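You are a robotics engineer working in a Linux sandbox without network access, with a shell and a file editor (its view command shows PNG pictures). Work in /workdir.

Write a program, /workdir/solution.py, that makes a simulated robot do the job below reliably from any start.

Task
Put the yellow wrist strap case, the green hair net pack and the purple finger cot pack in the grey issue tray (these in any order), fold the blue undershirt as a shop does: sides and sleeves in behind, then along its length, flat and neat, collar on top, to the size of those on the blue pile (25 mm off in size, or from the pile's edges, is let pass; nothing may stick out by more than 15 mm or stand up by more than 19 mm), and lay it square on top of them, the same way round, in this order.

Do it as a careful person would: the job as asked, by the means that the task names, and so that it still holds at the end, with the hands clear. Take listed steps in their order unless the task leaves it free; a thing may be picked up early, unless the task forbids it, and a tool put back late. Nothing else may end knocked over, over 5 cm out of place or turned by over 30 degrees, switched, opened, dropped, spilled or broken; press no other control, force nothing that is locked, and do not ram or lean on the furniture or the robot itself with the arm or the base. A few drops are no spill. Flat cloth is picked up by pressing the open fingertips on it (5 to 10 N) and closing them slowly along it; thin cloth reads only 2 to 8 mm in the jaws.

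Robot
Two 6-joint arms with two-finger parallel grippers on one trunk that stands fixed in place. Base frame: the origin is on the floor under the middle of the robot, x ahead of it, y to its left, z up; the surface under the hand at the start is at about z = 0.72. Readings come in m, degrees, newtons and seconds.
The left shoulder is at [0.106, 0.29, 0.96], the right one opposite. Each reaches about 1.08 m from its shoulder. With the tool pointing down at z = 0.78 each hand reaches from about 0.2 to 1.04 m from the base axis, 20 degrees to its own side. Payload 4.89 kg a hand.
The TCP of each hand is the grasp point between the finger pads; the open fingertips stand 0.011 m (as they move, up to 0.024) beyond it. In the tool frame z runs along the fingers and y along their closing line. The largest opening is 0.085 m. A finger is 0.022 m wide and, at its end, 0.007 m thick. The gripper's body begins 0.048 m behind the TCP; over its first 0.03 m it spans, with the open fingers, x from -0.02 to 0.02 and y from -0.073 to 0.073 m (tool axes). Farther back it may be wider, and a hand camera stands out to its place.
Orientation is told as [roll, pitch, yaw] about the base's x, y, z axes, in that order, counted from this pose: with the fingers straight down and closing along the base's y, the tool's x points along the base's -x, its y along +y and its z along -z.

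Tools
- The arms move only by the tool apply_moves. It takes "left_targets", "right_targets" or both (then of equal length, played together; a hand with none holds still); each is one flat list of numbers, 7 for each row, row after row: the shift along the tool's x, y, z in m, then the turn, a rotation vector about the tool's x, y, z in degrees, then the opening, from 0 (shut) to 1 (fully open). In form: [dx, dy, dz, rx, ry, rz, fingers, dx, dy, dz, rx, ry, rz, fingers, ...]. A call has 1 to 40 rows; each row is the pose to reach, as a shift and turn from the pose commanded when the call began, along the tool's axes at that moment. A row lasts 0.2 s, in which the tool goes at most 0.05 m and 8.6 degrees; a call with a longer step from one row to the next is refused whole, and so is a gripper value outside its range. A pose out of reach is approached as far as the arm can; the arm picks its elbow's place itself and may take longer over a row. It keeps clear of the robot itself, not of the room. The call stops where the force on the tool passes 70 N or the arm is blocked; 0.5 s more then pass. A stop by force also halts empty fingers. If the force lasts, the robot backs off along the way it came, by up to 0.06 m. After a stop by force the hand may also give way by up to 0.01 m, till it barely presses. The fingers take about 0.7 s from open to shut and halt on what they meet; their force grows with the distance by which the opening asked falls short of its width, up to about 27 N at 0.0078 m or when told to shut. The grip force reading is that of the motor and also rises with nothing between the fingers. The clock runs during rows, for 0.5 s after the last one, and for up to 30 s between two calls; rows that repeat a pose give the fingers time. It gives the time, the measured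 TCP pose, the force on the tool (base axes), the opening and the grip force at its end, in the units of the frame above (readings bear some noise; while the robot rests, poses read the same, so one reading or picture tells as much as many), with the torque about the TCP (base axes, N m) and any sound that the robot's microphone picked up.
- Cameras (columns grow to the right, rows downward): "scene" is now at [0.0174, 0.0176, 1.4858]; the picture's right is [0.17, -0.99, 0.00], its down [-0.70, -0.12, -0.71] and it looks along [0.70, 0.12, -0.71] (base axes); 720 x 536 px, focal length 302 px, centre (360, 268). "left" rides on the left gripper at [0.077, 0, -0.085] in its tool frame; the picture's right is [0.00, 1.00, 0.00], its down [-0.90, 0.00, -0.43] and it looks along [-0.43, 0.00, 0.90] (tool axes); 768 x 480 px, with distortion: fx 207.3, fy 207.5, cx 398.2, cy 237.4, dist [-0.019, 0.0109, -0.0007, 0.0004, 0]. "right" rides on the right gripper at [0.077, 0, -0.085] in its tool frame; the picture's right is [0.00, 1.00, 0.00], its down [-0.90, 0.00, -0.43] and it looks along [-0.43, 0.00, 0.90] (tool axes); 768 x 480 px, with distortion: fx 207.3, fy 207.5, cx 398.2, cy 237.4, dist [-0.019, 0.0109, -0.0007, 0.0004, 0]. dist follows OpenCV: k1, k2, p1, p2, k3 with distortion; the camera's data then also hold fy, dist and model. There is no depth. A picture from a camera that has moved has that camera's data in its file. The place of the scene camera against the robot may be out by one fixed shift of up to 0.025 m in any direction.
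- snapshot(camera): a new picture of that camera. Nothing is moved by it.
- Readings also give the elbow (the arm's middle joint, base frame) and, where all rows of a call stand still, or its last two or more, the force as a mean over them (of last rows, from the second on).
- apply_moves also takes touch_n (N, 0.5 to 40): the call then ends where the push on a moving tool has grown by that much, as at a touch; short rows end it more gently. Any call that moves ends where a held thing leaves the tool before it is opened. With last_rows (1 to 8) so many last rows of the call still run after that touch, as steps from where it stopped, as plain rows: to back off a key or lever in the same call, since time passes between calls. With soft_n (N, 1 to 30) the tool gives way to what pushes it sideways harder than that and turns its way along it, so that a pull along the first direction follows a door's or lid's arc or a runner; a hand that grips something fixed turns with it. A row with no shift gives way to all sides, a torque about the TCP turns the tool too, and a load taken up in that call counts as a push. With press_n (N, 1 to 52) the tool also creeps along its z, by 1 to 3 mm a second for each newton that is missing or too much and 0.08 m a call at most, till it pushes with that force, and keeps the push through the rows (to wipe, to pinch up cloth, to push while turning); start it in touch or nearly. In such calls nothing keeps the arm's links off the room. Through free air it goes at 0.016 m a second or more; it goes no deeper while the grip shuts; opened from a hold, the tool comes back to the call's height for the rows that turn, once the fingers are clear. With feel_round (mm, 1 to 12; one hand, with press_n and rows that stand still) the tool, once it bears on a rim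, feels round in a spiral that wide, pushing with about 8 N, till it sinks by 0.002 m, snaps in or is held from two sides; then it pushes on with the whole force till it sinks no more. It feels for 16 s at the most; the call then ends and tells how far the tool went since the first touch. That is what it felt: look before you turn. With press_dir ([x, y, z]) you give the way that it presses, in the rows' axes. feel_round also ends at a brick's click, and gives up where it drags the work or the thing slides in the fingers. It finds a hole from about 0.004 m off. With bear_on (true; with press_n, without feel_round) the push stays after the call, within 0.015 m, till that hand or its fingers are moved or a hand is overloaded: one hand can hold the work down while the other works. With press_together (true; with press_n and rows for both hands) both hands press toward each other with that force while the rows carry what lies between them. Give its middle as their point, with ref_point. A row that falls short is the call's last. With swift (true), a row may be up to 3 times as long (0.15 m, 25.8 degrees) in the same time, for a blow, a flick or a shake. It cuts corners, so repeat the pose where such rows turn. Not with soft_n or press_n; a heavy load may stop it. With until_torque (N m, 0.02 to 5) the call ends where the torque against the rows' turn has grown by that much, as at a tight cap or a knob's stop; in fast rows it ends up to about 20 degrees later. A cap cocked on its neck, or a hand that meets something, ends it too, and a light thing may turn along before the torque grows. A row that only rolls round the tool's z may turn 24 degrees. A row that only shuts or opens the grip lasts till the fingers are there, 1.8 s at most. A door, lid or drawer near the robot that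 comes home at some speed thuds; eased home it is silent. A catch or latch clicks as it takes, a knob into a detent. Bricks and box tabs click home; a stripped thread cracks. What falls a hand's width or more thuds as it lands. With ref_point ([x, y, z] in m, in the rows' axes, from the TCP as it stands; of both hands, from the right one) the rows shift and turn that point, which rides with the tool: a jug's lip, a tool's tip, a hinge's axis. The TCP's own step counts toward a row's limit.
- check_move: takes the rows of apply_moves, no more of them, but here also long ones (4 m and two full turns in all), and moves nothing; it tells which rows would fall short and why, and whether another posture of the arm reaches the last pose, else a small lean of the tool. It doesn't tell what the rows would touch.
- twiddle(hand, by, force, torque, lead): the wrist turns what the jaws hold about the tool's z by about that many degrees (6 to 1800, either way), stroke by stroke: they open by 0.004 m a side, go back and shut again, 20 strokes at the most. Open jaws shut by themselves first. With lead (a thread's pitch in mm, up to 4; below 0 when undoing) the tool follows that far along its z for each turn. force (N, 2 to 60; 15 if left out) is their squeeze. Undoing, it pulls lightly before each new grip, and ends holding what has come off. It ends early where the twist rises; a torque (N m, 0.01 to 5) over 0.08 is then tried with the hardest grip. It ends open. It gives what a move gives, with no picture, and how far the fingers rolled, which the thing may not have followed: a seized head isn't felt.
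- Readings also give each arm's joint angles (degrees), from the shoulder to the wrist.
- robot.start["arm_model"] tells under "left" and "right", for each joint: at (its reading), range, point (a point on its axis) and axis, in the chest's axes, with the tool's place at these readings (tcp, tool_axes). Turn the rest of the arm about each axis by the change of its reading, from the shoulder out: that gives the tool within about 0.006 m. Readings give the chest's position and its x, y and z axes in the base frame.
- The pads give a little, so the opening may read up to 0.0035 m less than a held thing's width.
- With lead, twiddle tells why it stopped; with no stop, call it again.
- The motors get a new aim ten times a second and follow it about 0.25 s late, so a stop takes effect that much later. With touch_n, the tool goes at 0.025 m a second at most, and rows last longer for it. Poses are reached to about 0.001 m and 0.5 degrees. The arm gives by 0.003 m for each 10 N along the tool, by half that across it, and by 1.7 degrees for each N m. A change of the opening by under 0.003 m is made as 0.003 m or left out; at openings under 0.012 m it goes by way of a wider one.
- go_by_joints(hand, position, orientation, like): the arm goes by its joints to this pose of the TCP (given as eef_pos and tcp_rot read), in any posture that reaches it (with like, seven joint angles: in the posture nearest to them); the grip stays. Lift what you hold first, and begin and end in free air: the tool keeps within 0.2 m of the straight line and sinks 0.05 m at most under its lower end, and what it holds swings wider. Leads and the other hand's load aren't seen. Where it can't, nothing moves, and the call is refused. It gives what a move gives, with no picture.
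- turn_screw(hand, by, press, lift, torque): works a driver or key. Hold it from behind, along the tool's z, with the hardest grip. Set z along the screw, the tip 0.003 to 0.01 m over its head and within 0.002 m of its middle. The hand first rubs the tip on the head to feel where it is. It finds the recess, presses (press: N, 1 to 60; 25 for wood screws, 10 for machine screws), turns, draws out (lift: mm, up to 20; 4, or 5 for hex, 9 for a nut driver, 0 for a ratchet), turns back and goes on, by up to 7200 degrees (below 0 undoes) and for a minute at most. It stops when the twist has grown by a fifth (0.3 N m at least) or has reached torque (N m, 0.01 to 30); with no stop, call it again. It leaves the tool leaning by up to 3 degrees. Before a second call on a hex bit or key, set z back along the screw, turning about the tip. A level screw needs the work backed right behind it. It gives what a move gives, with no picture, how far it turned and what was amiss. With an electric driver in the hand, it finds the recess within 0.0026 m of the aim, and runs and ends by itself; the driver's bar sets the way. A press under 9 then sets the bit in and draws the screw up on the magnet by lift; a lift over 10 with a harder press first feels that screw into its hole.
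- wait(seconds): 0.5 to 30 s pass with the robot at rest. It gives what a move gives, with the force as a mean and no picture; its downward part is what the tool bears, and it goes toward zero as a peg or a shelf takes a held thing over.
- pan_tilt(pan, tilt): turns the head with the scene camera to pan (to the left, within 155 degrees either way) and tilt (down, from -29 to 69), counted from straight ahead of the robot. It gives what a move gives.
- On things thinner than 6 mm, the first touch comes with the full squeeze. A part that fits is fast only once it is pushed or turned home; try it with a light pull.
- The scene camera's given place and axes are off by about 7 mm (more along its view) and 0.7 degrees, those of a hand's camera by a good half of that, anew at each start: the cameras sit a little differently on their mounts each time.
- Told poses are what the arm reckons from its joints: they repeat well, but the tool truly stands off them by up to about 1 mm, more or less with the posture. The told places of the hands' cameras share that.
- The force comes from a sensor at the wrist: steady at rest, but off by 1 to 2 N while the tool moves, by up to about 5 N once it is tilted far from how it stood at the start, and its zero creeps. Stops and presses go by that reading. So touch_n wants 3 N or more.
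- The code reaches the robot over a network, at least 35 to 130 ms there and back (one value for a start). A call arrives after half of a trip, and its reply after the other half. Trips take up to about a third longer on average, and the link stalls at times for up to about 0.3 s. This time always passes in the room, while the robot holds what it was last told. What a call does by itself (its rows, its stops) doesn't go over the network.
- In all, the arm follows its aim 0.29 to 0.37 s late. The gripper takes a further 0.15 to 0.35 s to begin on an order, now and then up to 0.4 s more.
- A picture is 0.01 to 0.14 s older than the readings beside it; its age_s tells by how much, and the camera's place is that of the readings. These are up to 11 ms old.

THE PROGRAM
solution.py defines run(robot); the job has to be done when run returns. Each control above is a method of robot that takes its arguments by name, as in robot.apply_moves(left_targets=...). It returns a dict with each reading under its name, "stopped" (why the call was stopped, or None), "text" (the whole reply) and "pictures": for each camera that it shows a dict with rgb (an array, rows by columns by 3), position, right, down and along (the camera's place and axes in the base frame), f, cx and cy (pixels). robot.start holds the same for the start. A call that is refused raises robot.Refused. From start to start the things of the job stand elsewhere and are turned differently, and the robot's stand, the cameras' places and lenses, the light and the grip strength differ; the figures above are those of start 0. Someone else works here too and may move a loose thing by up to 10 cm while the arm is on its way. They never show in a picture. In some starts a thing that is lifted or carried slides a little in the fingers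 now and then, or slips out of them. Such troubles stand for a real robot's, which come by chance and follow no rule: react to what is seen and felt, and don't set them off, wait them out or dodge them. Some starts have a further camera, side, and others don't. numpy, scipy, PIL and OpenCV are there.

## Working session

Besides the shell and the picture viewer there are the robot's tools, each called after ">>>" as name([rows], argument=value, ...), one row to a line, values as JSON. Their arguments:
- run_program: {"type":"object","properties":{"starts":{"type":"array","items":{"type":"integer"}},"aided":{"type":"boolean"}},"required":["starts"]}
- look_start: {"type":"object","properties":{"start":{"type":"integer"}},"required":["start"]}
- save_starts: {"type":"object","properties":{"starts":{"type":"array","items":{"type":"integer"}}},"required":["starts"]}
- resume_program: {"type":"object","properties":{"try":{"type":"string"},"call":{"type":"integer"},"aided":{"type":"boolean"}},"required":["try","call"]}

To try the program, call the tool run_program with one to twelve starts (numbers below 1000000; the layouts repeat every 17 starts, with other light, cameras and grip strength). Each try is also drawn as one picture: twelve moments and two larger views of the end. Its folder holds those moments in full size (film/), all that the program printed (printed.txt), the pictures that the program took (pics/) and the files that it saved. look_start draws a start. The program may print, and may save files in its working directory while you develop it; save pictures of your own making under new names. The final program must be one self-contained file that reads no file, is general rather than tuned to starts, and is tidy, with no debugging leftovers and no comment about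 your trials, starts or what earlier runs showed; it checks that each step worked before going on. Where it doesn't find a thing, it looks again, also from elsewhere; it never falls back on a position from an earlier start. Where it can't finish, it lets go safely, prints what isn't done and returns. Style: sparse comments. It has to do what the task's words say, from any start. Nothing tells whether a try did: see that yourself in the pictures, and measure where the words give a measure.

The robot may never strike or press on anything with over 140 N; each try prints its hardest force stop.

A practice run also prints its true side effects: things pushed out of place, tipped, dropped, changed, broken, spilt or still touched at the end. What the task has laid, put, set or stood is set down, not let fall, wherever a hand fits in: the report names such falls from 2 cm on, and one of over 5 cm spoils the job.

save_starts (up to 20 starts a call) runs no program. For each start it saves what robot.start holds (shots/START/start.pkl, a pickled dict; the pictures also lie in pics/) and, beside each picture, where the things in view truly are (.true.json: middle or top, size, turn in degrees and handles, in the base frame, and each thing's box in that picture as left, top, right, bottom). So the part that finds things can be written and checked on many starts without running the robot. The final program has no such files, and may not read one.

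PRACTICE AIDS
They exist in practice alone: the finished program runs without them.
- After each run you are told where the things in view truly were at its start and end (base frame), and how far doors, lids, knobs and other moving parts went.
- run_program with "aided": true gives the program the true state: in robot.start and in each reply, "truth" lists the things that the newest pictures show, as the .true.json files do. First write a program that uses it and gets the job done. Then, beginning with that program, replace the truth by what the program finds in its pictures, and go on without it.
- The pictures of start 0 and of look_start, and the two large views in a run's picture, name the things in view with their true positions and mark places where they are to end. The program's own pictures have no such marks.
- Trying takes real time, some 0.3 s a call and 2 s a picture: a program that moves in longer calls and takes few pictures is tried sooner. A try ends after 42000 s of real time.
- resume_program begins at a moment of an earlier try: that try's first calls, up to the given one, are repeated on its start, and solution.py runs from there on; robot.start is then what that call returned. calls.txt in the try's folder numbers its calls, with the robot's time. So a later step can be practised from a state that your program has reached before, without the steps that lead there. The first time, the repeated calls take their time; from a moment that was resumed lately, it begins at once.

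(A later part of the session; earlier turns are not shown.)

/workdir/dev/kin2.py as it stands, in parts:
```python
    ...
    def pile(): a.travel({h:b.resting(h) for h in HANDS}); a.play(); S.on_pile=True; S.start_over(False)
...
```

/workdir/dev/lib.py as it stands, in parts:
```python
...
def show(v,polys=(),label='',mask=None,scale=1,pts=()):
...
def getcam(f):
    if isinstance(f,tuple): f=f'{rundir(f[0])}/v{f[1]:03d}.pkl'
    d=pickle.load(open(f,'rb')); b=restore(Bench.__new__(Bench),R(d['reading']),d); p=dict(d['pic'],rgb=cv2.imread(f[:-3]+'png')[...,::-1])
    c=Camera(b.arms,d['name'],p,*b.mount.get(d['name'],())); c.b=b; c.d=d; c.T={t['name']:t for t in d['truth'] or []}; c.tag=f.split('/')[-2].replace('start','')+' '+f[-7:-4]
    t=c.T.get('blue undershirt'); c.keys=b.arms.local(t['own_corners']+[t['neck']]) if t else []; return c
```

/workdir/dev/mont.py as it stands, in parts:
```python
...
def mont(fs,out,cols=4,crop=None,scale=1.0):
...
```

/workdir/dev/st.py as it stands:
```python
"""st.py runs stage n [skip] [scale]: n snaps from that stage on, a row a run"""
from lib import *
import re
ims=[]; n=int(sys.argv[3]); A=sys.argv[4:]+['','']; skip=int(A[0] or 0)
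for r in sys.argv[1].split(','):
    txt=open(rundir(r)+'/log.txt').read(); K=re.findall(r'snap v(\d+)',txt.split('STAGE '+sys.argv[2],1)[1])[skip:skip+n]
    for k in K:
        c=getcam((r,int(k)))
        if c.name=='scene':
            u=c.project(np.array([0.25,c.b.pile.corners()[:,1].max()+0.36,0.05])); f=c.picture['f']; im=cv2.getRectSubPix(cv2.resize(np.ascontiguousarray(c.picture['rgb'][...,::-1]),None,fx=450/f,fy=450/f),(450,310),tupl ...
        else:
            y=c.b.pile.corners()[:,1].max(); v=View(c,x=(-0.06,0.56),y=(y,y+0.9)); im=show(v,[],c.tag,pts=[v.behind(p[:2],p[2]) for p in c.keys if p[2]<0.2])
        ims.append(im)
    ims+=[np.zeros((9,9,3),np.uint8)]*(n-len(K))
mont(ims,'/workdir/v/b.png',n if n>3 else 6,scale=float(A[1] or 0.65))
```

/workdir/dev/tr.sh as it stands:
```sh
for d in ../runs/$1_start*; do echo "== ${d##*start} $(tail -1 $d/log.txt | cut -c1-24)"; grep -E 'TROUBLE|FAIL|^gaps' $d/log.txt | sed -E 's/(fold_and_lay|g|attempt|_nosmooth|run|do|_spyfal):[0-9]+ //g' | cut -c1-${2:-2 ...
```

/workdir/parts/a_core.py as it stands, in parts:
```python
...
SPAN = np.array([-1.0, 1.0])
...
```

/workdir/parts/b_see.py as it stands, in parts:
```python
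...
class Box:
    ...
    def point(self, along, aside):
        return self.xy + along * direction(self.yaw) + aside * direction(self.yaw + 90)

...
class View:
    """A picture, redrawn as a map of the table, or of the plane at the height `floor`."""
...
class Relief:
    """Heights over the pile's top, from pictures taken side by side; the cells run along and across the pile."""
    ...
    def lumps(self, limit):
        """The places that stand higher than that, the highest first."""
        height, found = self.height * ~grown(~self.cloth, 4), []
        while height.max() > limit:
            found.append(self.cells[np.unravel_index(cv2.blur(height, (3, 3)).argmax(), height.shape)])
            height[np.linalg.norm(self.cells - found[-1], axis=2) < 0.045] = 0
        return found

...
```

>>> run_program(starts=[57,60,61,62,63,66,67,68,69,70,71,75], aided=true)

```text
start 57: the program ran to its end; ended at 346 s after 188 calls; force stops 0; side effects: none; picture: runs/064_start57/film.png
truly, at the start (base frame, m): yellow wrist strap case middle [0.672, 0.305, 0.733], turned -88.0 degrees; tray top [0.913, 0.414, 0.724], turned -63.0 degrees; green hair net pack middle [0.532, 0.321, 0.735], turned -115.0 degrees; purple finger cot pack middle [0.511, 0.431, 0.735], turned 132.0 degrees; blue undershirt middle [0.717, -0.009, 0.759], its own corners (two of the hem, then the upper outer ends) [[0.615, 0.075, 0.722], [0.68, 0.025, 0.722], [0.681, -0.069, 0.721], [0.684, 0.132, 0.721]], the middle of its top edge [0.827, -0.06, 0.722], 14% lying open
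truly, at the end (base frame, m): yellow wrist strap case middle [0.869, 0.399, 0.737], turned -154.0 degrees; tray top [0.911, 0.415, 0.724], turned -64.0 degrees; green hair net pack middle [0.944, 0.456, 0.739], turned -153.0 degrees; purple finger cot pack middle [0.97, 0.403, 0.739], turned -156.0 degrees; blue undershirt middle [0.816, -0.41, 0.791], its own corners (two of the hem, then the upper outer ends) [[0.942, -0.34, 0.794], [0.947, -0.492, 0.791], [0.839, -0.387, 0.784], [0.812, -0.44, 0.792]], the middle of its top edge [0.987, -0.397, 0.781], 26% lying open; folded blue undershirt middle [0.855, -0.417, 0.769], turned -90.0 degrees; folded blue undershirt middle [0.848, -0.407, 0.749], turned -86.0 degrees; folded blue undershirt middle [0.842, -0.405, 0.729], turned -88.0 degrees
wall 04:17:18

start 60: the program ran to its end; ended at 357 s after 188 calls; force stops 0; side effects: none; picture: runs/064_start60/film.png
truly, at the start (base frame, m): yellow wrist strap case middle [0.703, 0.246, 0.733], turned -116.0 degrees; tray top [0.9, 0.335, 0.724], turned -62.0 degrees; green hair net pack middle [0.685, 0.383, 0.735], turned 86.0 degrees; purple finger cot pack middle [0.594, 0.346, 0.735], turned -98.0 degrees; blue undershirt middle [0.772, -0.112, 0.759], its own corners (two of the hem, then the upper outer ends) [[0.667, -0.03, 0.722], [0.734, -0.079, 0.722], [0.738, -0.172, 0.721], [0.734, 0.029, 0.721]], the middle of its top edge [0.883, -0.159, 0.722], 14% lying open; grey issue tray middle [0.9, 0.335, 0.737], turned -62.0 degrees
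truly, at the end (base frame, m): yellow wrist strap case middle [0.876, 0.329, 0.737], turned -157.0 degrees; tray top [0.902, 0.339, 0.724], turned -63.0 degrees; green hair net pack middle [0.942, 0.384, 0.739], turned 26.0 degrees; purple finger cot pack middle [0.963, 0.327, 0.739], turned -155.0 degrees; blue undershirt middle [0.785, -0.43, 0.792], its own corners (two of the hem, then the upper outer ends) [[0.952, -0.468, 0.789], [0.917, -0.553, 0.788], [0.865, -0.411, 0.787], [0.805, -0.498, 0.792]], the middle of its top edge [0.869, -0.442, 0.813], 26% lying open; folded blue undershirt middle [0.819, -0.478, 0.769], turned -106.0 degrees; folded blue undershirt middle [0.831, -0.481, 0.749], turned -104.0 degrees; folded blue undershirt middle [0.827, -0.472, 0.729], turned -107.0 degrees; grey issue tray middle [0.902, 0.339, 0.737], turned -63.0 degrees
wall 04:17:20

start 61: the program ran to its end; ended at 353 s after 202 calls; force stops 0; side effects: none; picture: runs/064_start61/film.png
truly, at the start (base frame, m): yellow wrist strap case middle [0.671, 0.344, 0.733], turned -71.0 degrees; tray top [0.902, 0.41, 0.724], turned -55.0 degrees; green hair net pack middle [0.585, 0.375, 0.735], turned -88.0 degrees; purple finger cot pack middle [0.505, 0.423, 0.735], turned -119.0 degrees; blue undershirt middle [0.734, 0.025, 0.759], its own corners (two of the hem, then the upper outer ends) [[0.602, 0.029, 0.722], [0.684, 0.029, 0.722], [0.743, -0.043, 0.721], [0.621, 0.116, 0.721]], the middle of its top edge [0.852, 0.054, 0.722], 14% lying open
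truly, at the end (base frame, m): yellow wrist strap case middle [0.861, 0.391, 0.737], turned -145.0 degrees; tray top [0.906, 0.414, 0.724], turned -56.0 degrees; green hair net pack middle [0.931, 0.462, 0.739], turned -146.0 degrees; purple finger cot pack middle [0.964, 0.413, 0.739], turned -148.0 degrees; blue undershirt middle [0.735, -0.558, 0.789], its own corners (two of the hem, then the upper outer ends) [[0.869, -0.491, 0.789], [0.88, -0.603, 0.787], [0.77, -0.515, 0.787], [0.779, -0.602, 0.788]], the middle of its top edge [0.901, -0.51, 0.78], 28% lying open; folded blue undershirt middle [0.748, -0.556, 0.769], turned -82.0 degrees; folded blue undershirt middle [0.763, -0.55, 0.749], turned -81.0 degrees; folded blue undershirt middle [0.757, -0.544, 0.729], turned -84.0 degrees
wall 04:17:00

start 62: the program ran to its end; ended at 314 s after 174 calls; force stops 0; side effects: none; picture: runs/064_start62/film.png
truly, at the start (base frame, m): yellow wrist strap case middle [0.625, 0.294, 0.733], turned -65.0 degrees; tray top [0.951, 0.354, 0.724], turned -81.0 degrees; green hair net pack middle [0.63, 0.433, 0.735], turned -50.0 degrees; purple finger cot pack middle [0.541, 0.42, 0.735], turned -71.0 degrees; blue undershirt middle [0.734, 0.011, 0.759], its own corners (two of the hem, then the upper outer ends) [[0.641, 0.105, 0.722], [0.701, 0.048, 0.722], [0.693, -0.045, 0.721], [0.716, 0.155, 0.721]], the middle of its top edge [0.839, -0.051, 0.722], 14% lying open
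truly, at the end (base frame, m): yellow wrist strap case middle [0.906, 0.321, 0.737], turned 10.0 degrees; tray top [0.951, 0.354, 0.724], turned -81.0 degrees; green hair net pack middle [0.996, 0.387, 0.739], turned -171.0 degrees; purple finger cot pack middle [1.005, 0.33, 0.739], turned -171.0 degrees; blue undershirt middle [0.787, -0.44, 0.791], its own corners (two of the hem, then the upper outer ends) [[0.921, -0.358, 0.786], [0.971, -0.452, 0.789], [0.812, -0.39, 0.788], [0.812, -0.476, 0.804]], the middle of its top edge [0.934, -0.372, 0.789], 26% lying open; folded blue undershirt middle [0.797, -0.427, 0.769], turned -73.0 degrees; folded blue undershirt middle [0.807, -0.43, 0.749], turned -71.0 degrees; folded blue undershirt middle [0.799, -0.424, 0.729], turned -74.0 degrees
wall 04:16:58
Not done: the tray out of the undershirt's way (the tray does not follow the hand).

start 63: the program ran to its end; ended at 324 s after 175 calls; force stops 0; side effects: none; picture: runs/064_start63/film.png
truly, at the start (base frame, m): yellow wrist strap case middle [0.635, 0.245, 0.733], turned -89.0 degrees; tray top [0.882, 0.333, 0.724], turned -93.0 degrees; green hair net pack middle [0.697, 0.378, 0.735], turned -113.0 degrees; purple finger cot pack middle [0.566, 0.371, 0.735], turned -94.0 degrees; blue undershirt middle [0.706, -0.133, 0.759], its own corners (two of the hem, then the upper outer ends) [[0.585, -0.077, 0.722], [0.661, -0.109, 0.722], [0.686, -0.199, 0.721], [0.638, -0.004, 0.721]], the middle of its top edge [0.825, -0.153, 0.722], 14% lying open
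truly, at the end (base frame, m): yellow wrist strap case middle [0.835, 0.343, 0.737], turned -1.0 degrees; tray top [0.879, 0.337, 0.724], turned -92.0 degrees; green hair net pack middle [0.926, 0.361, 0.739], turned 178.0 degrees; purple finger cot pack middle [0.926, 0.303, 0.739], turned 177.0 degrees; blue undershirt middle [0.782, -0.57, 0.791], its own corners (two of the hem, then the upper outer ends) [[0.912, -0.456, 0.789], [0.94, -0.592, 0.788], [0.802, -0.524, 0.784], [0.788, -0.601, 0.794]], the middle of its top edge [0.913, -0.488, 0.785], 28% lying open; folded blue undershirt middle [0.791, -0.563, 0.769], turned -68.0 degrees; folded blue undershirt middle [0.803, -0.568, 0.749], turned -67.0 degrees; folded blue undershirt middle [0.796, -0.565, 0.729], turned -70.0 degrees; grey issue tray middle [0.879, 0.337, 0.737], turned -92.0 degrees
wall 04:16:59

start 66: the program ran to its end; ended at 396 s after 181 calls; force stops 0; side effects: none; picture: runs/064_start66/film.png
truly, at the start (base frame, m): yellow wrist strap case middle [0.69, 0.404, 0.733], turned -72.0 degrees; tray top [0.873, 0.376, 0.724], turned -58.0 degrees; green hair net pack middle [0.598, 0.462, 0.735], turned -67.0 degrees; purple finger cot pack middle [0.52, 0.413, 0.735], turned -98.0 degrees; blue undershirt middle [0.755, -0.012, 0.759], its own corners (two of the hem, then the upper outer ends) [[0.623, -0.008, 0.722], [0.705, -0.008, 0.722], [0.764, -0.081, 0.721], [0.642, 0.079, 0.721]], the middle of its top edge [0.873, 0.017, 0.722], 14% lying open
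truly, at the end (base frame, m): yellow wrist strap case middle [0.832, 0.362, 0.737], turned -150.0 degrees; tray top [0.876, 0.38, 0.724], turned -60.0 degrees; green hair net pack middle [0.907, 0.423, 0.739], turned -151.0 degrees; purple finger cot pack middle [0.935, 0.373, 0.739], turned -153.0 degrees; blue undershirt middle [0.649, 0.005, 0.752], its own corners (two of the hem, then the upper outer ends) [[0.655, 0.094, 0.723], [0.616, 0.027, 0.729], [0.656, -0.084, 0.789], [0.708, -0.033, 0.721]], the middle of its top edge [0.621, 0.025, 0.788], 16% lying open; folded blue undershirt middle [0.743, -0.378, 0.769], turned -76.0 degrees; folded blue undershirt middle [0.757, -0.377, 0.749], turned -75.0 degrees; folded blue undershirt middle [0.75, -0.371, 0.729], turned -78.0 degrees
wall 04:17:19
Starting the shirt over: the right hand does not get hold of the hem.
Not done: the undershirt folded and laid on the pile (the right hand does not get hold of the hem).

start 67: the program ran to its end; ended at 344 s after 177 calls; force stops 0; side effects: none; picture: runs/064_start67/film.png
truly, at the start (base frame, m): yellow wrist strap case middle [0.709, 0.5, 0.733], turned -106.0 degrees; tray top [0.838, 0.361, 0.724], turned -88.0 degrees; green hair net pack middle [0.561, 0.348, 0.735], turned -64.0 degrees; purple finger cot pack middle [0.597, 0.506, 0.735], turned -28.0 degrees; blue undershirt middle [0.753, 0.071, 0.759], its own corners (two of the hem, then the upper outer ends) [[0.625, 0.107, 0.722], [0.705, 0.087, 0.722], [0.744, 0.002, 0.721], [0.666, 0.187, 0.721]], the middle of its top edge [0.874, 0.069, 0.722], 14% lying open
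truly, at the end (base frame, m): yellow wrist strap case middle [0.79, 0.369, 0.737], turned -178.0 degrees; tray top [0.835, 0.366, 0.724], turned -88.0 degrees; green hair net pack middle [0.881, 0.394, 0.739], turned 2.0 degrees; purple finger cot pack middle [0.883, 0.336, 0.739], turned 2.0 degrees; blue undershirt middle [0.806, -0.356, 0.79], its own corners (two of the hem, then the upper outer ends) [[0.961, -0.36, 0.791], [0.948, -0.44, 0.785], [0.844, -0.34, 0.784], [0.816, -0.406, 0.789]], the middle of its top edge [0.961, -0.38, 0.782], 27% lying open; folded blue undershirt middle [0.816, -0.357, 0.769], turned -105.0 degrees; folded blue undershirt middle [0.828, -0.361, 0.749], turned -104.0 degrees; folded blue undershirt middle [0.823, -0.352, 0.729], turned -107.0 degrees; grey issue tray middle [0.835, 0.366, 0.737], turned -88.0 degrees
wall 04:17:15

start 68: the program ran to its end; ended at 364 s after 187 calls; force stops 0; side effects: none; picture: runs/064_start68/film.png
truly, at the start (base frame, m): yellow wrist strap case middle [0.855, 0.353, 0.733], turned -100.0 degrees; tray top [1.048, 0.251, 0.724], turned -70.0 degrees; green hair net pack middle [0.752, 0.376, 0.735], turned -115.0 degrees; purple finger cot pack middle [0.655, 0.399, 0.735], turned -97.0 degrees; blue undershirt middle [0.743, -0.088, 0.759], its own corners (two of the hem, then the upper outer ends) [[0.633, -0.015, 0.722], [0.703, -0.058, 0.722], [0.714, -0.151, 0.721], [0.696, 0.049, 0.721]], the middle of its top edge [0.858, -0.127, 0.722], 14% lying open
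truly, at the end (base frame, m): yellow wrist strap case middle [1.004, 0.251, 0.737], turned -160.0 degrees; tray top [1.048, 0.259, 0.724], turned -70.0 degrees; green hair net pack middle [1.08, 0.301, 0.739], turned -159.0 degrees; purple finger cot pack middle [1.103, 0.247, 0.739], turned -161.0 degrees; blue undershirt middle [0.864, -0.496, 0.79], its own corners (two of the hem, then the upper outer ends) [[1.026, -0.505, 0.786], [0.999, -0.611, 0.787], [0.929, -0.465, 0.788], [0.852, -0.522, 0.788]], the middle of its top edge [1.023, -0.538, 0.787], 28% lying open; folded blue undershirt middle [0.879, -0.5, 0.769], turned -108.0 degrees; folded blue undershirt middle [0.89, -0.501, 0.749], turned -107.0 degrees; folded blue undershirt middle [0.875, -0.489, 0.729], turned -110.0 degrees
wall 04:17:20

start 69: the program ran to its end; ended at 354 s after 191 calls; force stops 0; side effects: none; picture: runs/064_start69/film.png
truly, at the start (base frame, m): yellow wrist strap case middle [0.779, 0.34, 0.733], turned -68.0 degrees; tray top [0.953, 0.361, 0.724], turned -101.0 degrees; green hair net pack middle [0.679, 0.245, 0.735], turned -82.0 degrees; purple finger cot pack middle [0.588, 0.374, 0.735], turned 77.0 degrees; blue undershirt middle [0.792, -0.047, 0.759], its own corners (two of the hem, then the upper outer ends) [[0.682, 0.027, 0.722], [0.752, -0.016, 0.722], [0.762, -0.109, 0.721], [0.746, 0.091, 0.721]], the middle of its top edge [0.907, -0.086, 0.722], 14% lying open
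truly, at the end (base frame, m): yellow wrist strap case middle [0.91, 0.376, 0.737], turned -10.0 degrees; tray top [0.952, 0.363, 0.724], turned -101.0 degrees; green hair net pack middle [1.003, 0.377, 0.739], turned -12.0 degrees; purple finger cot pack middle [0.992, 0.318, 0.739], turned -14.0 degrees; blue undershirt middle [0.838, -0.526, 0.791], its own corners (two of the hem, then the upper outer ends) [[0.995, -0.483, 0.782], [0.998, -0.589, 0.787], [0.877, -0.471, 0.788], [0.848, -0.576, 0.789]], the middle of its top edge [1.003, -0.513, 0.783], 28% lying open; folded blue undershirt middle [0.854, -0.53, 0.769], turned -89.0 degrees; folded blue undershirt middle [0.87, -0.528, 0.749], turned -88.0 degrees; folded blue undershirt middle [0.864, -0.528, 0.729], turned -91.0 degrees
wall 04:17:14

start 70: the program ran to its end; ended at 369 s after 195 calls; force stops 0; side effects: none; picture: runs/064_start70/film.png
truly, at the start (base frame, m): yellow wrist strap case middle [0.82, 0.256, 0.733], turned -126.0 degrees; tray top [0.928, 0.451, 0.724], turned -88.0 degrees; green hair net pack middle [0.721, 0.366, 0.735], turned -79.0 degrees; purple finger cot pack middle [0.646, 0.31, 0.735], turned -74.0 degrees; blue undershirt middle [0.804, -0.088, 0.759], its own corners (two of the hem, then the upper outer ends) [[0.696, -0.01, 0.722], [0.765, -0.056, 0.722], [0.772, -0.15, 0.721], [0.761, 0.051, 0.721]], the middle of its top edge [0.917, -0.131, 0.722], 14% lying open; grey issue tray middle [0.928, 0.451, 0.737], turned -88.0 degrees
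truly, at the end (base frame, m): yellow wrist strap case middle [0.883, 0.456, 0.737], turned -177.0 degrees; tray top [0.929, 0.453, 0.724], turned -88.0 degrees; green hair net pack middle [0.975, 0.48, 0.739], turned 2.0 degrees; purple finger cot pack middle [0.979, 0.422, 0.739], turned 2.0 degrees; blue undershirt middle [0.808, -0.402, 0.791], its own corners (two of the hem, then the upper outer ends) [[0.958, -0.392, 0.786], [0.938, -0.518, 0.791], [0.826, -0.381, 0.784], [0.806, -0.43, 0.8]], the middle of its top edge [0.982, -0.443, 0.78], 28% lying open; folded blue undershirt middle [0.837, -0.408, 0.769], turned -103.0 degrees; folded blue undershirt middle [0.846, -0.413, 0.749], turned -101.0 degrees; folded blue undershirt middle [0.84, -0.404, 0.729], turned -103.0 degrees
wall 04:17:00

start 71: the program ran to its end; ended at 403 s after 214 calls; force stops 0; side effects: none; picture: runs/064_start71/film.png
truly, at the start (base frame, m): yellow wrist strap case middle [0.798, 0.237, 0.733], turned -63.0 degrees; tray top [0.996, 0.285, 0.724], turned -124.0 degrees; green hair net pack middle [0.646, 0.394, 0.735], turned -94.0 degrees; purple finger cot pack middle [0.603, 0.244, 0.735], turned -105.0 degrees; blue undershirt middle [0.73, -0.16, 0.759], its own corners (two of the hem, then the upper outer ends) [[0.608, -0.109, 0.722], [0.685, -0.138, 0.722], [0.713, -0.227, 0.721], [0.658, -0.034, 0.721]], the middle of its top edge [0.85, -0.176, 0.722], 14% lying open
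truly, at the end (base frame, m): yellow wrist strap case middle [1.045, 0.288, 0.737], turned -24.0 degrees; tray top [1.082, 0.264, 0.724], turned -116.0 degrees; green hair net pack middle [1.132, 0.28, 0.739], turned 160.0 degrees; purple finger cot pack middle [1.108, 0.214, 0.739], turned 153.0 degrees; blue undershirt middle [0.838, -0.555, 0.79], its own corners (two of the hem, then the upper outer ends) [[0.978, -0.46, 0.794], [0.97, -0.63, 0.793], [0.883, -0.51, 0.798], [0.857, -0.606, 0.795]], the middle of its top edge [1.002, -0.53, 0.782], 27% lying open; folded blue undershirt middle [0.859, -0.562, 0.769], turned -89.0 degrees; folded blue undershirt middle [0.872, -0.558, 0.749], turned -87.0 degrees; folded blue undershirt middle [0.866, -0.557, 0.729], turned -90.0 degrees
wall 04:16:59

start 75: the program ran to its end; ended at 321 s after 157 calls; force stops 0; side effects: none; picture: runs/064_start75/film.png
truly, at the start (base frame, m): yellow wrist strap case middle [0.718, 0.284, 0.733], turned -87.0 degrees; tray top [0.879, 0.271, 0.724], turned -91.0 degrees; green hair net pack middle [0.648, 0.294, 0.735], turned -87.0 degrees; purple finger cot pack middle [0.656, 0.42, 0.735], turned -103.0 degrees; blue undershirt middle [0.732, -0.147, 0.759], its own corners (two of the hem, then the upper outer ends) [[0.628, -0.066, 0.722], [0.695, -0.114, 0.722], [0.698, -0.208, 0.721], [0.696, -0.007, 0.721]], the middle of its top edge [0.844, -0.195, 0.722], 14% lying open; grey issue tray middle [0.879, 0.271, 0.737], turned -91.0 degrees
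truly, at the end (base frame, m): yellow wrist strap case middle [0.83, 0.283, 0.737], turned 3.0 degrees; tray top [0.878, 0.276, 0.724], turned -91.0 degrees; green hair net pack middle [0.923, 0.301, 0.739], turned -1.0 degrees; purple finger cot pack middle [0.927, 0.235, 0.739], turned 173.0 degrees; blue undershirt middle [0.705, -0.002, 0.746], its own corners (two of the hem, then the upper outer ends) [[0.677, -0.095, 0.725], [0.672, -0.167, 0.767], [0.698, 0.024, 0.744], [0.742, 0.143, 0.725]], the middle of its top edge [0.68, 0.095, 0.722], 23% lying open; folded blue undershirt middle [0.753, -0.463, 0.769], turned -89.0 degrees; folded blue undershirt middle [0.769, -0.461, 0.749], turned -88.0 degrees; folded blue undershirt middle [0.765, -0.458, 0.729], turned -91.0 degrees; grey issue tray middle [0.878, 0.276, 0.737], turned -91.0 degrees
wall 04:16:57
Starting the shirt over: a move was stopped.
Not done: the undershirt folded and laid on the pile (the right hand does not get hold of the hem).
```

```bash
cd /workdir/dev; sh tr.sh 064 200; python fin.py 064_57,064_60,064_61,064_62,064_63,064_67,064_68,064_69,064_70,064_71 last; python st.py 064_66,064_75,064_60,064_62 take_diagonal 6 0 0.55
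```

```text
== 57 #127 [3860s t=345.9] 2 |
== 60 #130 [4208s t=357.0] 2 |
TROUBLE Trouble the folded shirt does not match the pile's edges smooth:1632
== 61 #139 [3688s t=352.9] 2 |
== 62 #120 [3946s t=314.0] 2 |
TROUBLE Trouble the tray does not follow the hand <lambda>:1724 move_tray:1708
== 63 #121 [3924s t=324.0] 2 |
TROUBLE Trouble the shirt is not to be seen on the pile smooth:1626 _spysurvey:1797 survey:1602 __init__:677
== 66 #126 [5083s t=395.9] 2 |
TROUBLE WrongEnd the right hand does not get hold of the hem take_diagonal:1385
TROUBLE WrongEnd the right hand does not get hold of the hem take_diagonal:1385
== 67 #123 [4070s t=343.9] 2 |
== 68 #129 [4071s t=363.7] 2 |
== 69 #131 [3963s t=354.2] 2 |
== 70 #134 [4153s t=368.9] 2 |
== 71 #146 [3993s t=402.9] 2 |
== 75 #109 [4117s t=321.4] 2 |
TROUBLE Trouble a move was stopped take_neck:1400 stretch:1246 check:1233
TROUBLE WrongEnd the right hand does not get hold of the hem take_diagonal:1385
064_57 52 out near,right / far,left [[-13.0, -2.0], [-0.0, 1.0]] 1.2s
064_57 58 out near,right / far,left [[-10.0, 1.0], [-0.0, 1.0]] 1.1s
064_60 48 out near,right / far,left [[4.0, -8.0], [-11.0, 25.0]] 1.1s
064_60 54 out near,right / far,left [[9.0, -25.0], [-22.0, 25.0]] 1.1s
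064_61 54 out near,right / far,left [[-9.0, 8.0], [-5.0, 6.0]] 1.1s
064_61 60 out near,right / far,left [[-9.0, 9.0], [0.0, 7.0]] 1.0s
064_62 51 out near,right / far,left [[-10.0, 6.0], [-2.0, -11.0]] 1.0s
064_62 54 out near,right / far,left [[-8.0, 9.0], [-1.0, -13.0]] 1.0s
064_63 48 out near,right / far,left [[-22.0, 7.0], [-10.0, 2.0]] 1.0s
064_63 51 out near,right / far,left [[-16.0, 9.0], [-27.0, -12.0]] 1.1s
064_67 48 out near,right / far,left [[-26.0, -3.0], [-3.0, 1.0]] 1.1s
064_67 51 out near,right / far,left [[-25.0, 2.0], [0.0, 4.0]] 1.1s
064_68 52 out near,right / far,left [[-12.0, 13.0], [-2.0, 2.0]] 1.2s
064_68 55 out near,right / far,left [[-12.0, 13.0], [-3.0, 4.0]] 1.1s
064_69 54 out near,right / far,left [[-13.0, 2.0], [-6.0, 5.0]] 1.1s
064_69 57 out near,right / far,left [[-9.0, 3.0], [-6.0, 6.0]] 1.1s
064_70 52 out near,right / far,left [[-7.0, -9.0], [1.0, 4.0]] 1.1s
064_70 58 out near,right / far,left [[-5.0, -7.0], [0.0, 4.0]] 1.1s
064_71 59 out near,right / far,left [[-14.0, 1.0], [-5.0, 10.0]] 1.1s
064_71 65 out near,right / far,left [[-9.0, 0.0], [-5.0, 11.0]] 1.2s
```

View /workdir/v/a.png

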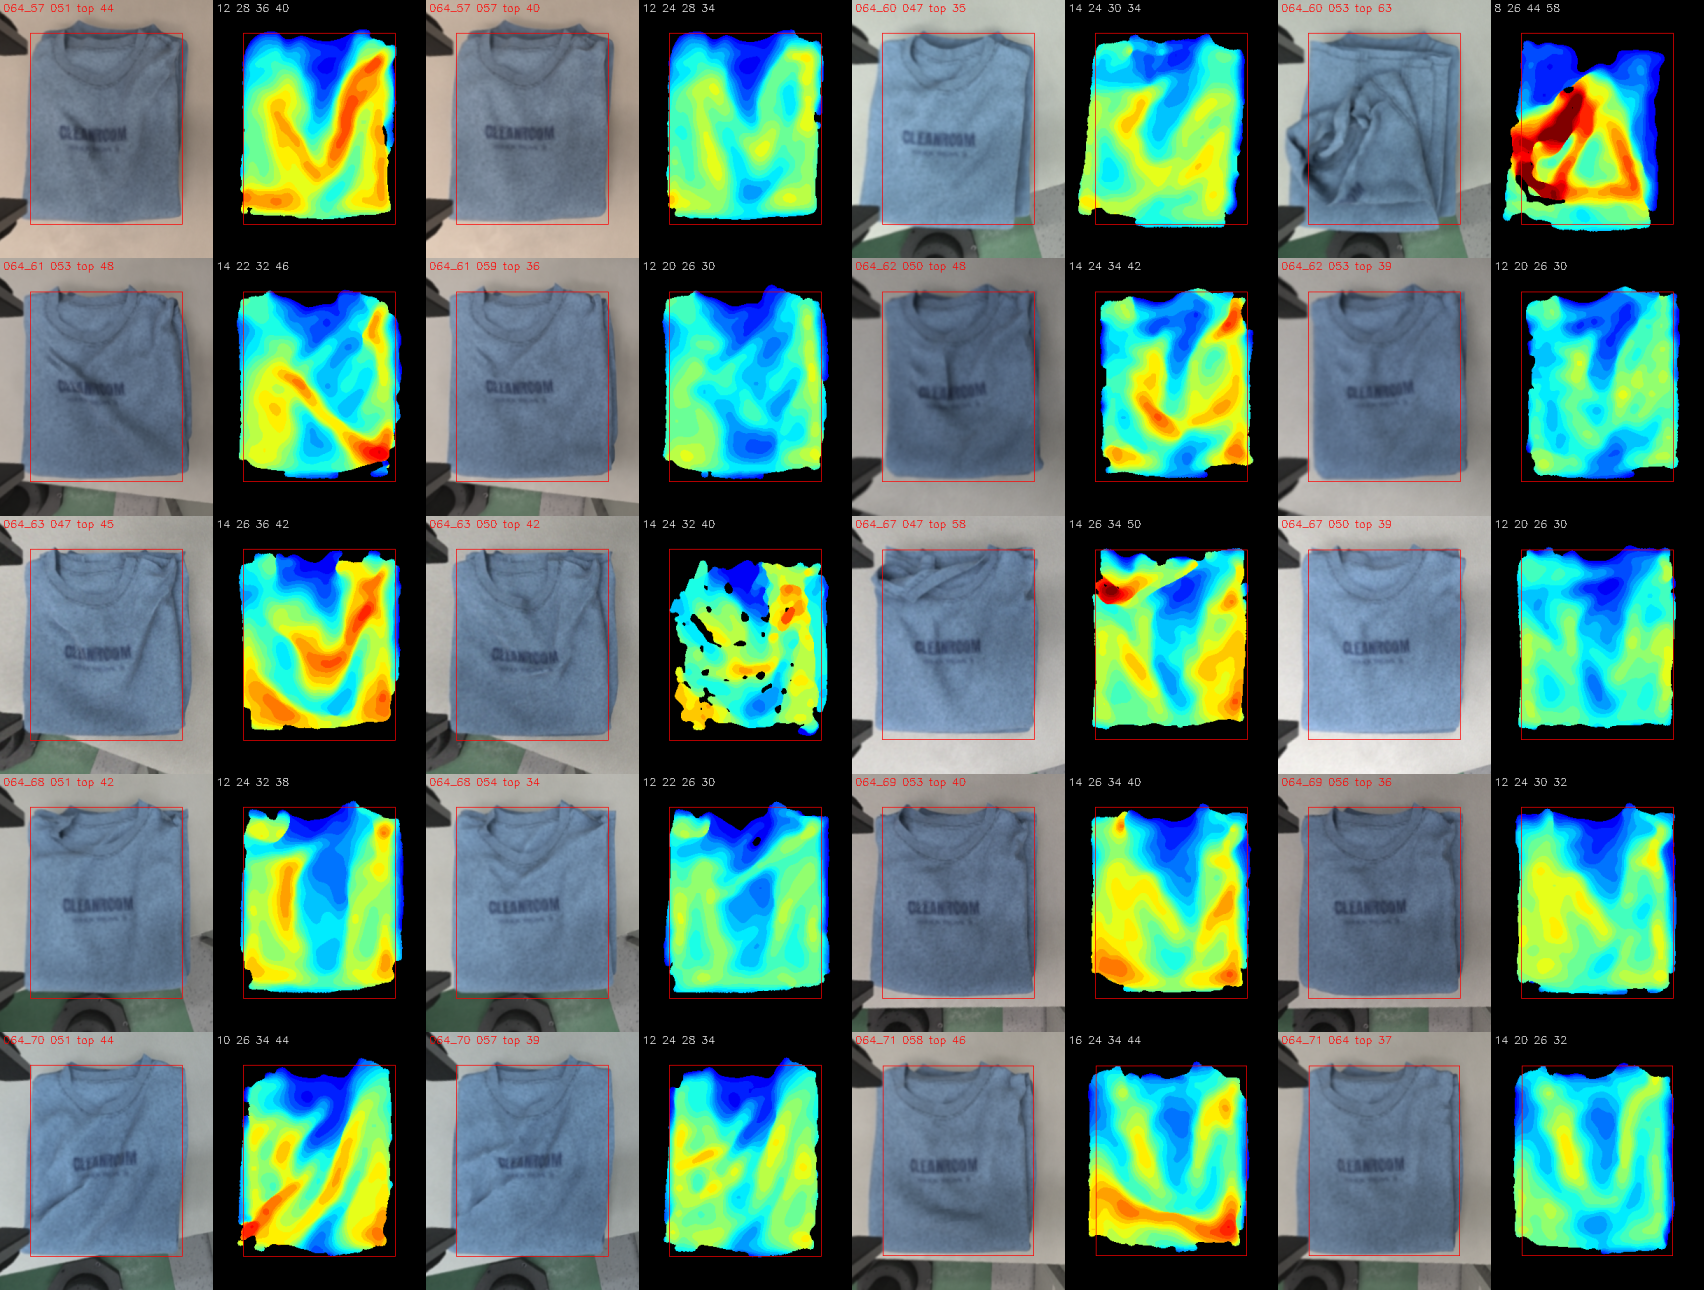

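View /workdir/v/b.png

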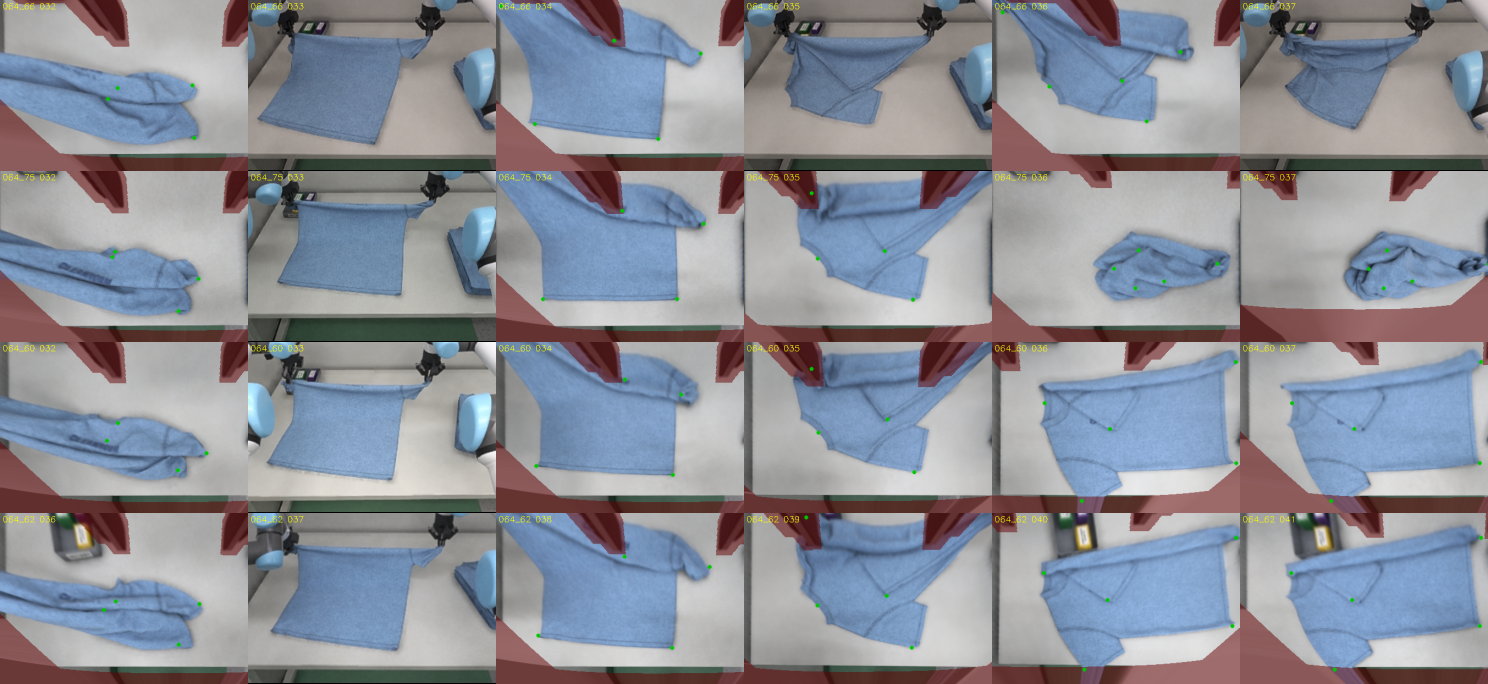

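```bash
cd /workdir/dev && cat > lg.sh <<'EOF'
# lg.sh RUN stage nlines [width]
awk "/STAGE $2/{f=1} f" ../runs/${1%_*}_start${1#*_}/log.txt | grep -v '^STATE' | head -$3 | sed -E 's/\[[0-9]+s t=/[/; s/ P0.*//; s/STOP +row/STOP/; s/the force on the tool changed.*//; s/(snap v[0-9]+ [a-z]+).* top/\1 top/' | cut -c1-${4:-200}
EOF
sh lg.sh 064_66 take_diagonal 16; sh lg.sh 064_75 take_neck 10 260; sh lg.sh 064_60 smooth 22; grep -B14 "TROUBLE" ../runs/064_start62/log.txt | sed -E 's/(snap v[0-9]+ [a-z]+).*/\1/' | cut -c1-170
```

```text
STAGE take_diagonal t 114.2 None
#51 [116.2] 6 |l [0.199,0.501,0.234] F[0.0,-1.1,0.0] w0.0046 |r [0.158,0.062,0.291] F[0.2,0.0,0.2] w0.0851 
  snap v032 right top 0.952
#52 [120.0] 14 |l [0.199,0.501,0.234] F[0.1,-0.1,0.4] w0.0046 |r [0.239,0.009,0.025] F[2.1,-1.1,0.8] w0.0034 
#53 [124.2] 12 |l [0.119,0.356,0.544] F[0.1,-0.3,-0.9] w0.0046 |r [0.119,-0.163,0.544] F[-0.4,-0.4,-0.7] w0.0034 
#54 [127.2] 3 touch_n=3 |l [0.119,0.404,0.543] F[0.4,-2.8,-0.3] w0.0046 |r [0.119,-0.211,0.544] F[0.7,1.2,-0.4] w0.0034 STOP 2 (left hand): 
#55 [133.1] 20 |l [0.434,0.51,0.184] F[0.2,-0.4,-0.4] w0.0046 |r [0.438,-0.088,0.186] F[0.1,-0.3,-0.3] w0.0034 
  snap v033 scene top 0.901
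#56 [136.9] 11 |l [0.434,0.51,0.184] F[0.3,-1.0,-0.6] w0.0046 |r [0.158,0.061,0.291] F[0.5,0.0,-0.1] w0.0851 
  snap v034 right top 0.9
#57 [141.0] 15 |l [0.434,0.51,0.184] F[0.3,-0.6,-0.3] w0.0046 |r [0.073,0.131,0.026] F[2.0,0.0,-0.4] w0.0034 
#58 [144.8] 13 |l [0.12,0.356,0.544] F[0.8,-0.8,-1.1] w0.0046 |r [0.119,-0.164,0.545] F[0.2,0.0,-0.2] w0.0034 
#59 [148.3] 3 touch_n=3 |l [0.12,0.415,0.544] F[0.0,-2.1,-0.4] w0.0046 |r [0.119,-0.223,0.545] F[0.2,0.8,0.0] w0.0034 STOP 2 (left hand): 
#60 [153.4] 20 |l [0.434,0.51,0.183] F[0.1,-0.8,0.0] w0.0046 |r [0.439,-0.111,0.185] F[-0.7,0.7,0.0] w0.0034 
  snap v035 scene top 0.906
#61 [157.9] 11 |l [0.434,0.51,0.183] F[0.8,-1.4,0.2] w0.0046 |r [0.16,0.061,0.291] F[0.6,-0.4,0.0] w0.0851 
STAGE take_neck t 151.6 None
#62 [153.6] 6 |l [0.158,0.116,0.29] F[-0.1,0.5,0.6] w0.0848 |r [0.438,-0.276,0.184] F[-0.3,0.8,-0.2] w0.0027 
  snap v035 left top 0.895
#63 [156.1] 8 |l [0.187,0.24,0.025] F[-0.8,0.1,5.0] w0.0348 |r [0.438,-0.276,0.184] F[-0.1,0.8,-0.2] w0.0027 
#64 [157.1] 1 |l [0.187,0.24,0.025] F[-0.6,0.0,6.9] w0.0348 
#65 [162.8] 1 |l [0.188,0.24,0.026] F[0.9,0.2,7.3] w0.0057 
#66 [164.4] 16 |l [0.176,0.198,0.345] F[-0.1,0.3,0.6] w0.0 |r [0.349,-0.185,0.204] F[-0.2,0.3,0.2] w0.0027 STOP 4 (left hand): the held thing left the tool; the comman
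TROUBLE Trouble a move was stopped attempt:1055 take_neck:1400 stretch:1246 check:1233
#67 [168.6] 16 |l [0.089,0.323,0.33] F[-0.1,-0.2,0.3] w0.0853 |r [0.182,0.09,0.772] F[-1.4,1.0,-0.1] w0.0027 
#68 [173.9] 20 |l [0.089,0.323,0.33] F[-0.1,-0.2,0.4] w0.0853 |r [0.2,-0.225,0.156] F[-0.7,1.2,0.0] w0.0348 
STAGE smooth t 285.2 None
#106 [287.4] 7 |l [0.093,0.324,0.331] F[0.5,0.3,-0.6] w0.0853 |r [0.262,-0.336,0.292] F[0.5,0.3,-1.0] w0.0848 
  snap v046 right top 0.814
#107 [288.6] 2 |l [0.093,0.324,0.33] F[0.7,0.3,-0.6] w0.0853 |r [0.187,-0.377,0.292] F[-0.2,0.3,-0.7] w0.0848 
  snap v047 right top 0.814
#108 [289.9] 2 |l [0.093,0.324,0.33] F[0.2,0.1,-0.7] w0.0853 |r [0.146,-0.303,0.292] F[0.3,0.2,-0.4] w0.0848 
  snap v048 right top 0.814
SURVEY 48
#109 [299.8] 40 |l [0.093,0.325,0.33] F[0.1,0.1,-0.2] w0.0853 |r [0.091,-0.262,0.131] F[0.5,0.2,-0.6] w0.0195 
#110 [301.3] 4 |l [0.093,0.325,0.33] F[-0.1,0.4,-0.8] w0.0853 |r [0.262,-0.336,0.292] F[0.0,0.6,-0.7] w0.0853 
  snap v049 right top 0.839
#111 [302.6] 2 |l [0.093,0.325,0.33] F[0.1,0.4,-1.0] w0.0853 |r [0.187,-0.377,0.292] F[0.5,0.8,-0.5] w0.0853 
  snap v050 right top 0.839
#112 [303.8] 2 |l [0.092,0.325,0.331] F[0.3,0.1,-0.7] w0.0853 |r [0.146,-0.303,0.292] F[0.3,-0.5,0.4] w0.0853 
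  snap v051 right top 0.839
SURVEY 51
#113 [314.4] 40 |l [0.093,0.324,0.331] F[0.0,0.4,-0.6] w0.0853 |r [0.204,-0.311,0.211] F[0.3,0.3,-0.6] w0.0525 
#114 [316.3] 2 |l [0.093,0.324,0.331] F[-0.4,0.1,-0.5] w0.0853 |r [0.262,-0.336,0.292] F[0.2,0.3,-0.1] w0.0853 
  snap v052 right top 0.842
#115 [317.9] 2 |l [0.093,0.324,0.331] F[0.5,-0.4,-0.5] w0.0853 |r [0.187,-0.377,0.292] F[0.4,0.3,-0.2] w0.0853 
  snap v053 right top 0.842
#116 [319.1] 2 |l [0.093,0.324,0.331] F[0.1,0.0,-0.7] w0.0853 |r [0.146,-0.303,0.292] F[0.5,0.2,-0.6] w0.0853 
  snap v031 left
#44 [105s t=94.2] 3 |l [0.44,0.264,0.068] F[0.6,0.7,-1.0] w0.0284 |r [0.211,-0.112,0.369] F[-0.5,1.0,0.2] w0.0853 
#45 [107s t=95.8] 1 touch_n=5 |l [0.44,0.264,0.055] F[0.6,0.9,-0.2] w0.0284 STOP  row 1 (left hand): the force on the tool changed by as much
#46 [108s t=97.4] 4 |l [0.439,0.264,0.115] F[0.9,0.6,-0.7] w0.0284 
#47 [109s t=98.7] 3 |l [0.477,0.338,0.23] F[0.5,0.4,-0.8] w0.0853 |r [0.211,-0.112,0.369] F[-0.4,0.7,0.1] w0.0853 
  snap v032 left
#48 [111s t=100.2] 3 |l [0.44,0.264,0.069] F[0.4,0.7,-1.3] w0.028 |r [0.211,-0.112,0.369] F[0.1,0.6,-0.2] w0.0853 
#49 [112s t=101.8] 1 touch_n=5 |l [0.44,0.264,0.055] F[0.4,0.9,0.0] w0.028 STOP  row 1 (left hand): the force on the tool changed by as much
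#50 [113s t=103.4] 4 |l [0.44,0.264,0.115] F[0.7,0.5,-1.2] w0.028 
#51 [114s t=104.9] 3 |l [0.477,0.338,0.23] F[0.3,0.4,-1.1] w0.0853 |r [0.211,-0.111,0.369] F[-0.3,0.6,0.3] w0.0853 
  snap v033 left
#52 [116s t=106.4] 3 |l [0.44,0.265,0.068] F[0.6,0.7,-0.7] w0.0276 |r [0.211,-0.112,0.369] F[0.2,0.5,0.3] w0.0853 
#53 [118s t=108.1] 1 touch_n=5 |l [0.44,0.264,0.055] F[0.5,0.8,0.1] w0.028 STOP  row 1 (left hand): the force on the tool changed by as much
#54 [119s t=109.6] 4 |l [0.44,0.264,0.115] F[0.7,0.4,-1.4] w0.0276 
TROUBLE Trouble the tray does not follow the hand do:1724 attempt:1692 <lambda>:1724 move_tray:1708
```

```bash
cd /workdir/dev && grep -l "held thing" ../runs/*/log.txt | while read f; do echo $f $(grep -E "STAGE|held thing" $f | grep -B1 "held thing" | sed -E 's/(STAGE [a-z_]+).*/\1/; s/ F\[[^]]*\]//g; s/: the held.*//' | cut -c1-150); done; cat > /tmp/a.py <<'EOF'
from lib import *
r='064_60'; cams=[getcam((r,k)) for k in (46,47,48)]; pile=cams[0].b.pile; R_=Relief(cams,pile); L=sorted(R_.lumps(0.029)[:6],key=heading); print(np.round(L,3))
ims=[]
for k in (47,50,53):
    c=getcam((r,k)); v=View(c,*(pile.xy[:,None]+0.24*SPAN),step=0.001,floor=0.08); ims.append(show(v,[],c.tag,pts=[pile.point(*p) for p in L]))
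mont(ims,'/workdir/v/b.png',3,scale=1)
EOF
cp /tmp/a.py a_.py; python a_.py
```

```text
../runs/024_start21/log.txt #3 [46s t=154.6] 7 |l [0.2,0.279,0.155] w0.004 |r [0.201,-0.276,0.155] w0.0 STOP row 3 (right hand)
../runs/036_start38/log.txt #13 [34s t=28.1] 10 |l [0.279,0.413,0.078] w0.0406 STOP row 5 (left hand) FAIL run:1208 run:1235 chain:1228 stow:721 carry:808 _spyplay:1214 play:276 call:1194 RuntimeError: stopped in row 5 (left hand)
../runs/038_start38/log.txt #13 [33s t=27.1] 10 |l [0.365,0.395,0.077] w0.0413 STOP row 8 (left hand)
../runs/041_start17/log.txt #15 [62s t=30.9] 11 |l [0.379,0.28,0.075] w0.0372 STOP row 8 (left hand)
../runs/049_start36/log.txt #15 [32s t=29.9] 13 |l [0.141,0.33,0.077] w0.0248 STOP row 5 (left hand)
../runs/064_start63/log.txt STAGE smooth #108 [3819s t=295.2] 40 |l [0.092,0.326,0.33] w0.0848 |r [0.168,-0.638,0.101] w0.0195 STOP row 9 (right hand)
../runs/064_start75/log.txt STAGE take_neck #66 [1740s t=164.4] 16 |l [0.176,0.198,0.345] w0.0 |r [0.349,-0.185,0.204] w0.0027 STOP row 4 (left hand)
[[-0.123 -0.076]
 [-0.071 -0.047]
 [-0.032 -0.074]
 [ 0.034  0.054]
 [-0.006  0.079]
 [-0.139  0.143]]
```

View /workdir/v/b.png

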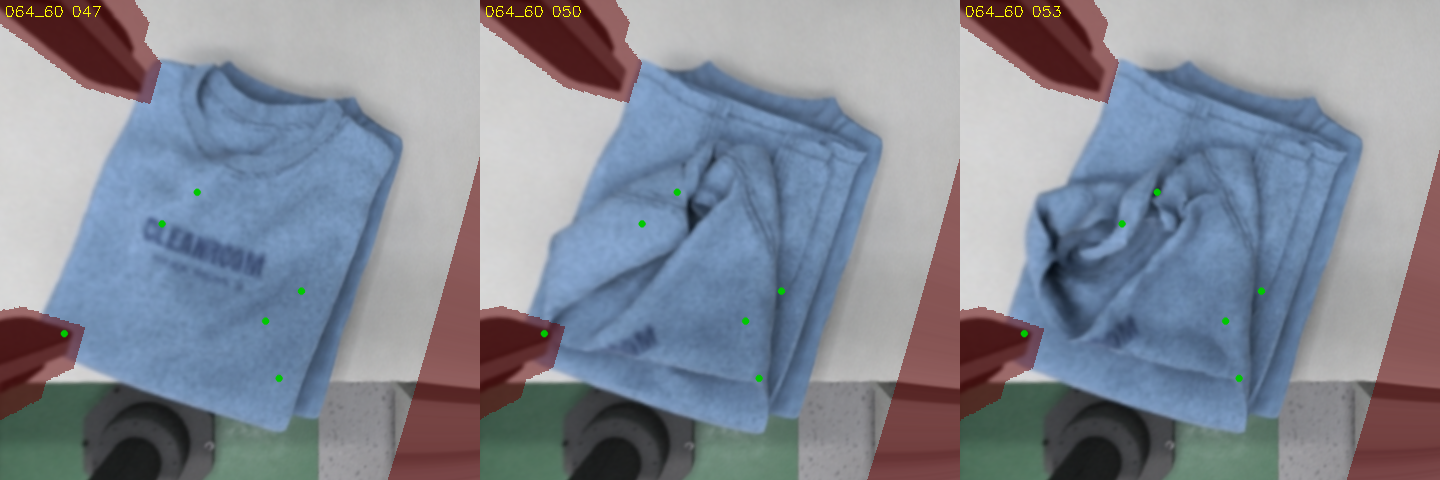

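```bash
cd /workdir/dev && python st.py 064_66 take_diagonal 18 4 0.6 && python - <<'EOF'
import cv2,numpy as np,os
def rows(n):
    im=cv2.imread('/workdir/v/b.png'); w=im.shape[1]//n; return [im[:,i*w:(i+1)*w] for i in range(n)]
a=rows(3); os.system('python st.py 064_75 take_diagonal 12 4 0.6'); b=rows(2); w=min(x.shape[1] for x in a+b)
cv2.imwrite('/workdir/v/b.png',np.vstack([x[:,:w] for x in a+b]))
EOF
for r in 66 75; do grep -E "touch_n=3 \|l.*\|r" ../runs/064_start$r/log.txt | sed -E 's/.*\|l \[[^,]*,([^,]*),.*F(\[[^]]*\]) w([0-9.]*) \|r \[[^,]*,([^,]*),.*F(\[[^]]*\]) w([0-9.]*).*/\1 \4 \2 \5 \3 \6/' | awk '{printf "%.3f %s %s %s %s\n",$1-$2,$3,$4,$5,$6}'; echo; done
```

```text
0.615 [0.4,-2.8,-0.3] [0.7,1.2,-0.4] 0.0046 0.0034
0.638 [0.0,-2.1,-0.4] [0.2,0.8,0.0] 0.0046 0.0034
0.605 [0.6,-2.9,-1.1] [-0.4,2.2,-0.6] 0.0046 0.0027
0.622 [0.4,-2.7,-0.1] [0.1,2.3,0.0] 0.0046 0.0034
0.626 [0.2,-3.5,0.0] [0.1,2.3,-0.5] 0.0046 0.0034
0.700 [0.0,-3.5,-0.3] [0.3,2.5,-0.3] 0.0023 0.0034
0.581 [0.2,-3.0,-0.5] [-0.1,1.8,-0.3] 0.0023 0.0034
0.667 [0.1,-2.3,-0.8] [0.2,2.0,-0.5] 0.0023 0.003
0.575 [0.2,-2.9,-0.4] [0.3,1.9,-0.5] 0.0023 0.0034
0.653 [-0.1,-2.0,0.2] [-0.1,1.3,-0.1] 0.0023 0.003

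0.643 [0.1,-2.4,-0.4] [0.0,3.8,-0.3] 0.0059 0.0035
0.676 [0.4,-2.2,-0.7] [-0.6,2.6,-0.6] 0.0057 0.0027
0.727 [0.6,-1.9,-0.6] [-0.1,1.6,-0.4] 0.0016 0.0024
0.644 [0.5,-2.1,-0.5] [0.6,3.0,-0.8] 0.0016 0.0073
0.622 [0.5,-1.8,-0.8] [-0.1,2.2,-0.4] 0.0016 0.0076
0.624 [0.6,-2.6,-0.5] [-0.4,2.2,-0.4] 0.0016 0.0059
0.666 [0.3,-2.3,-0.3] [-0.7,3.0,-0.3] 0.0016 0.0032
```

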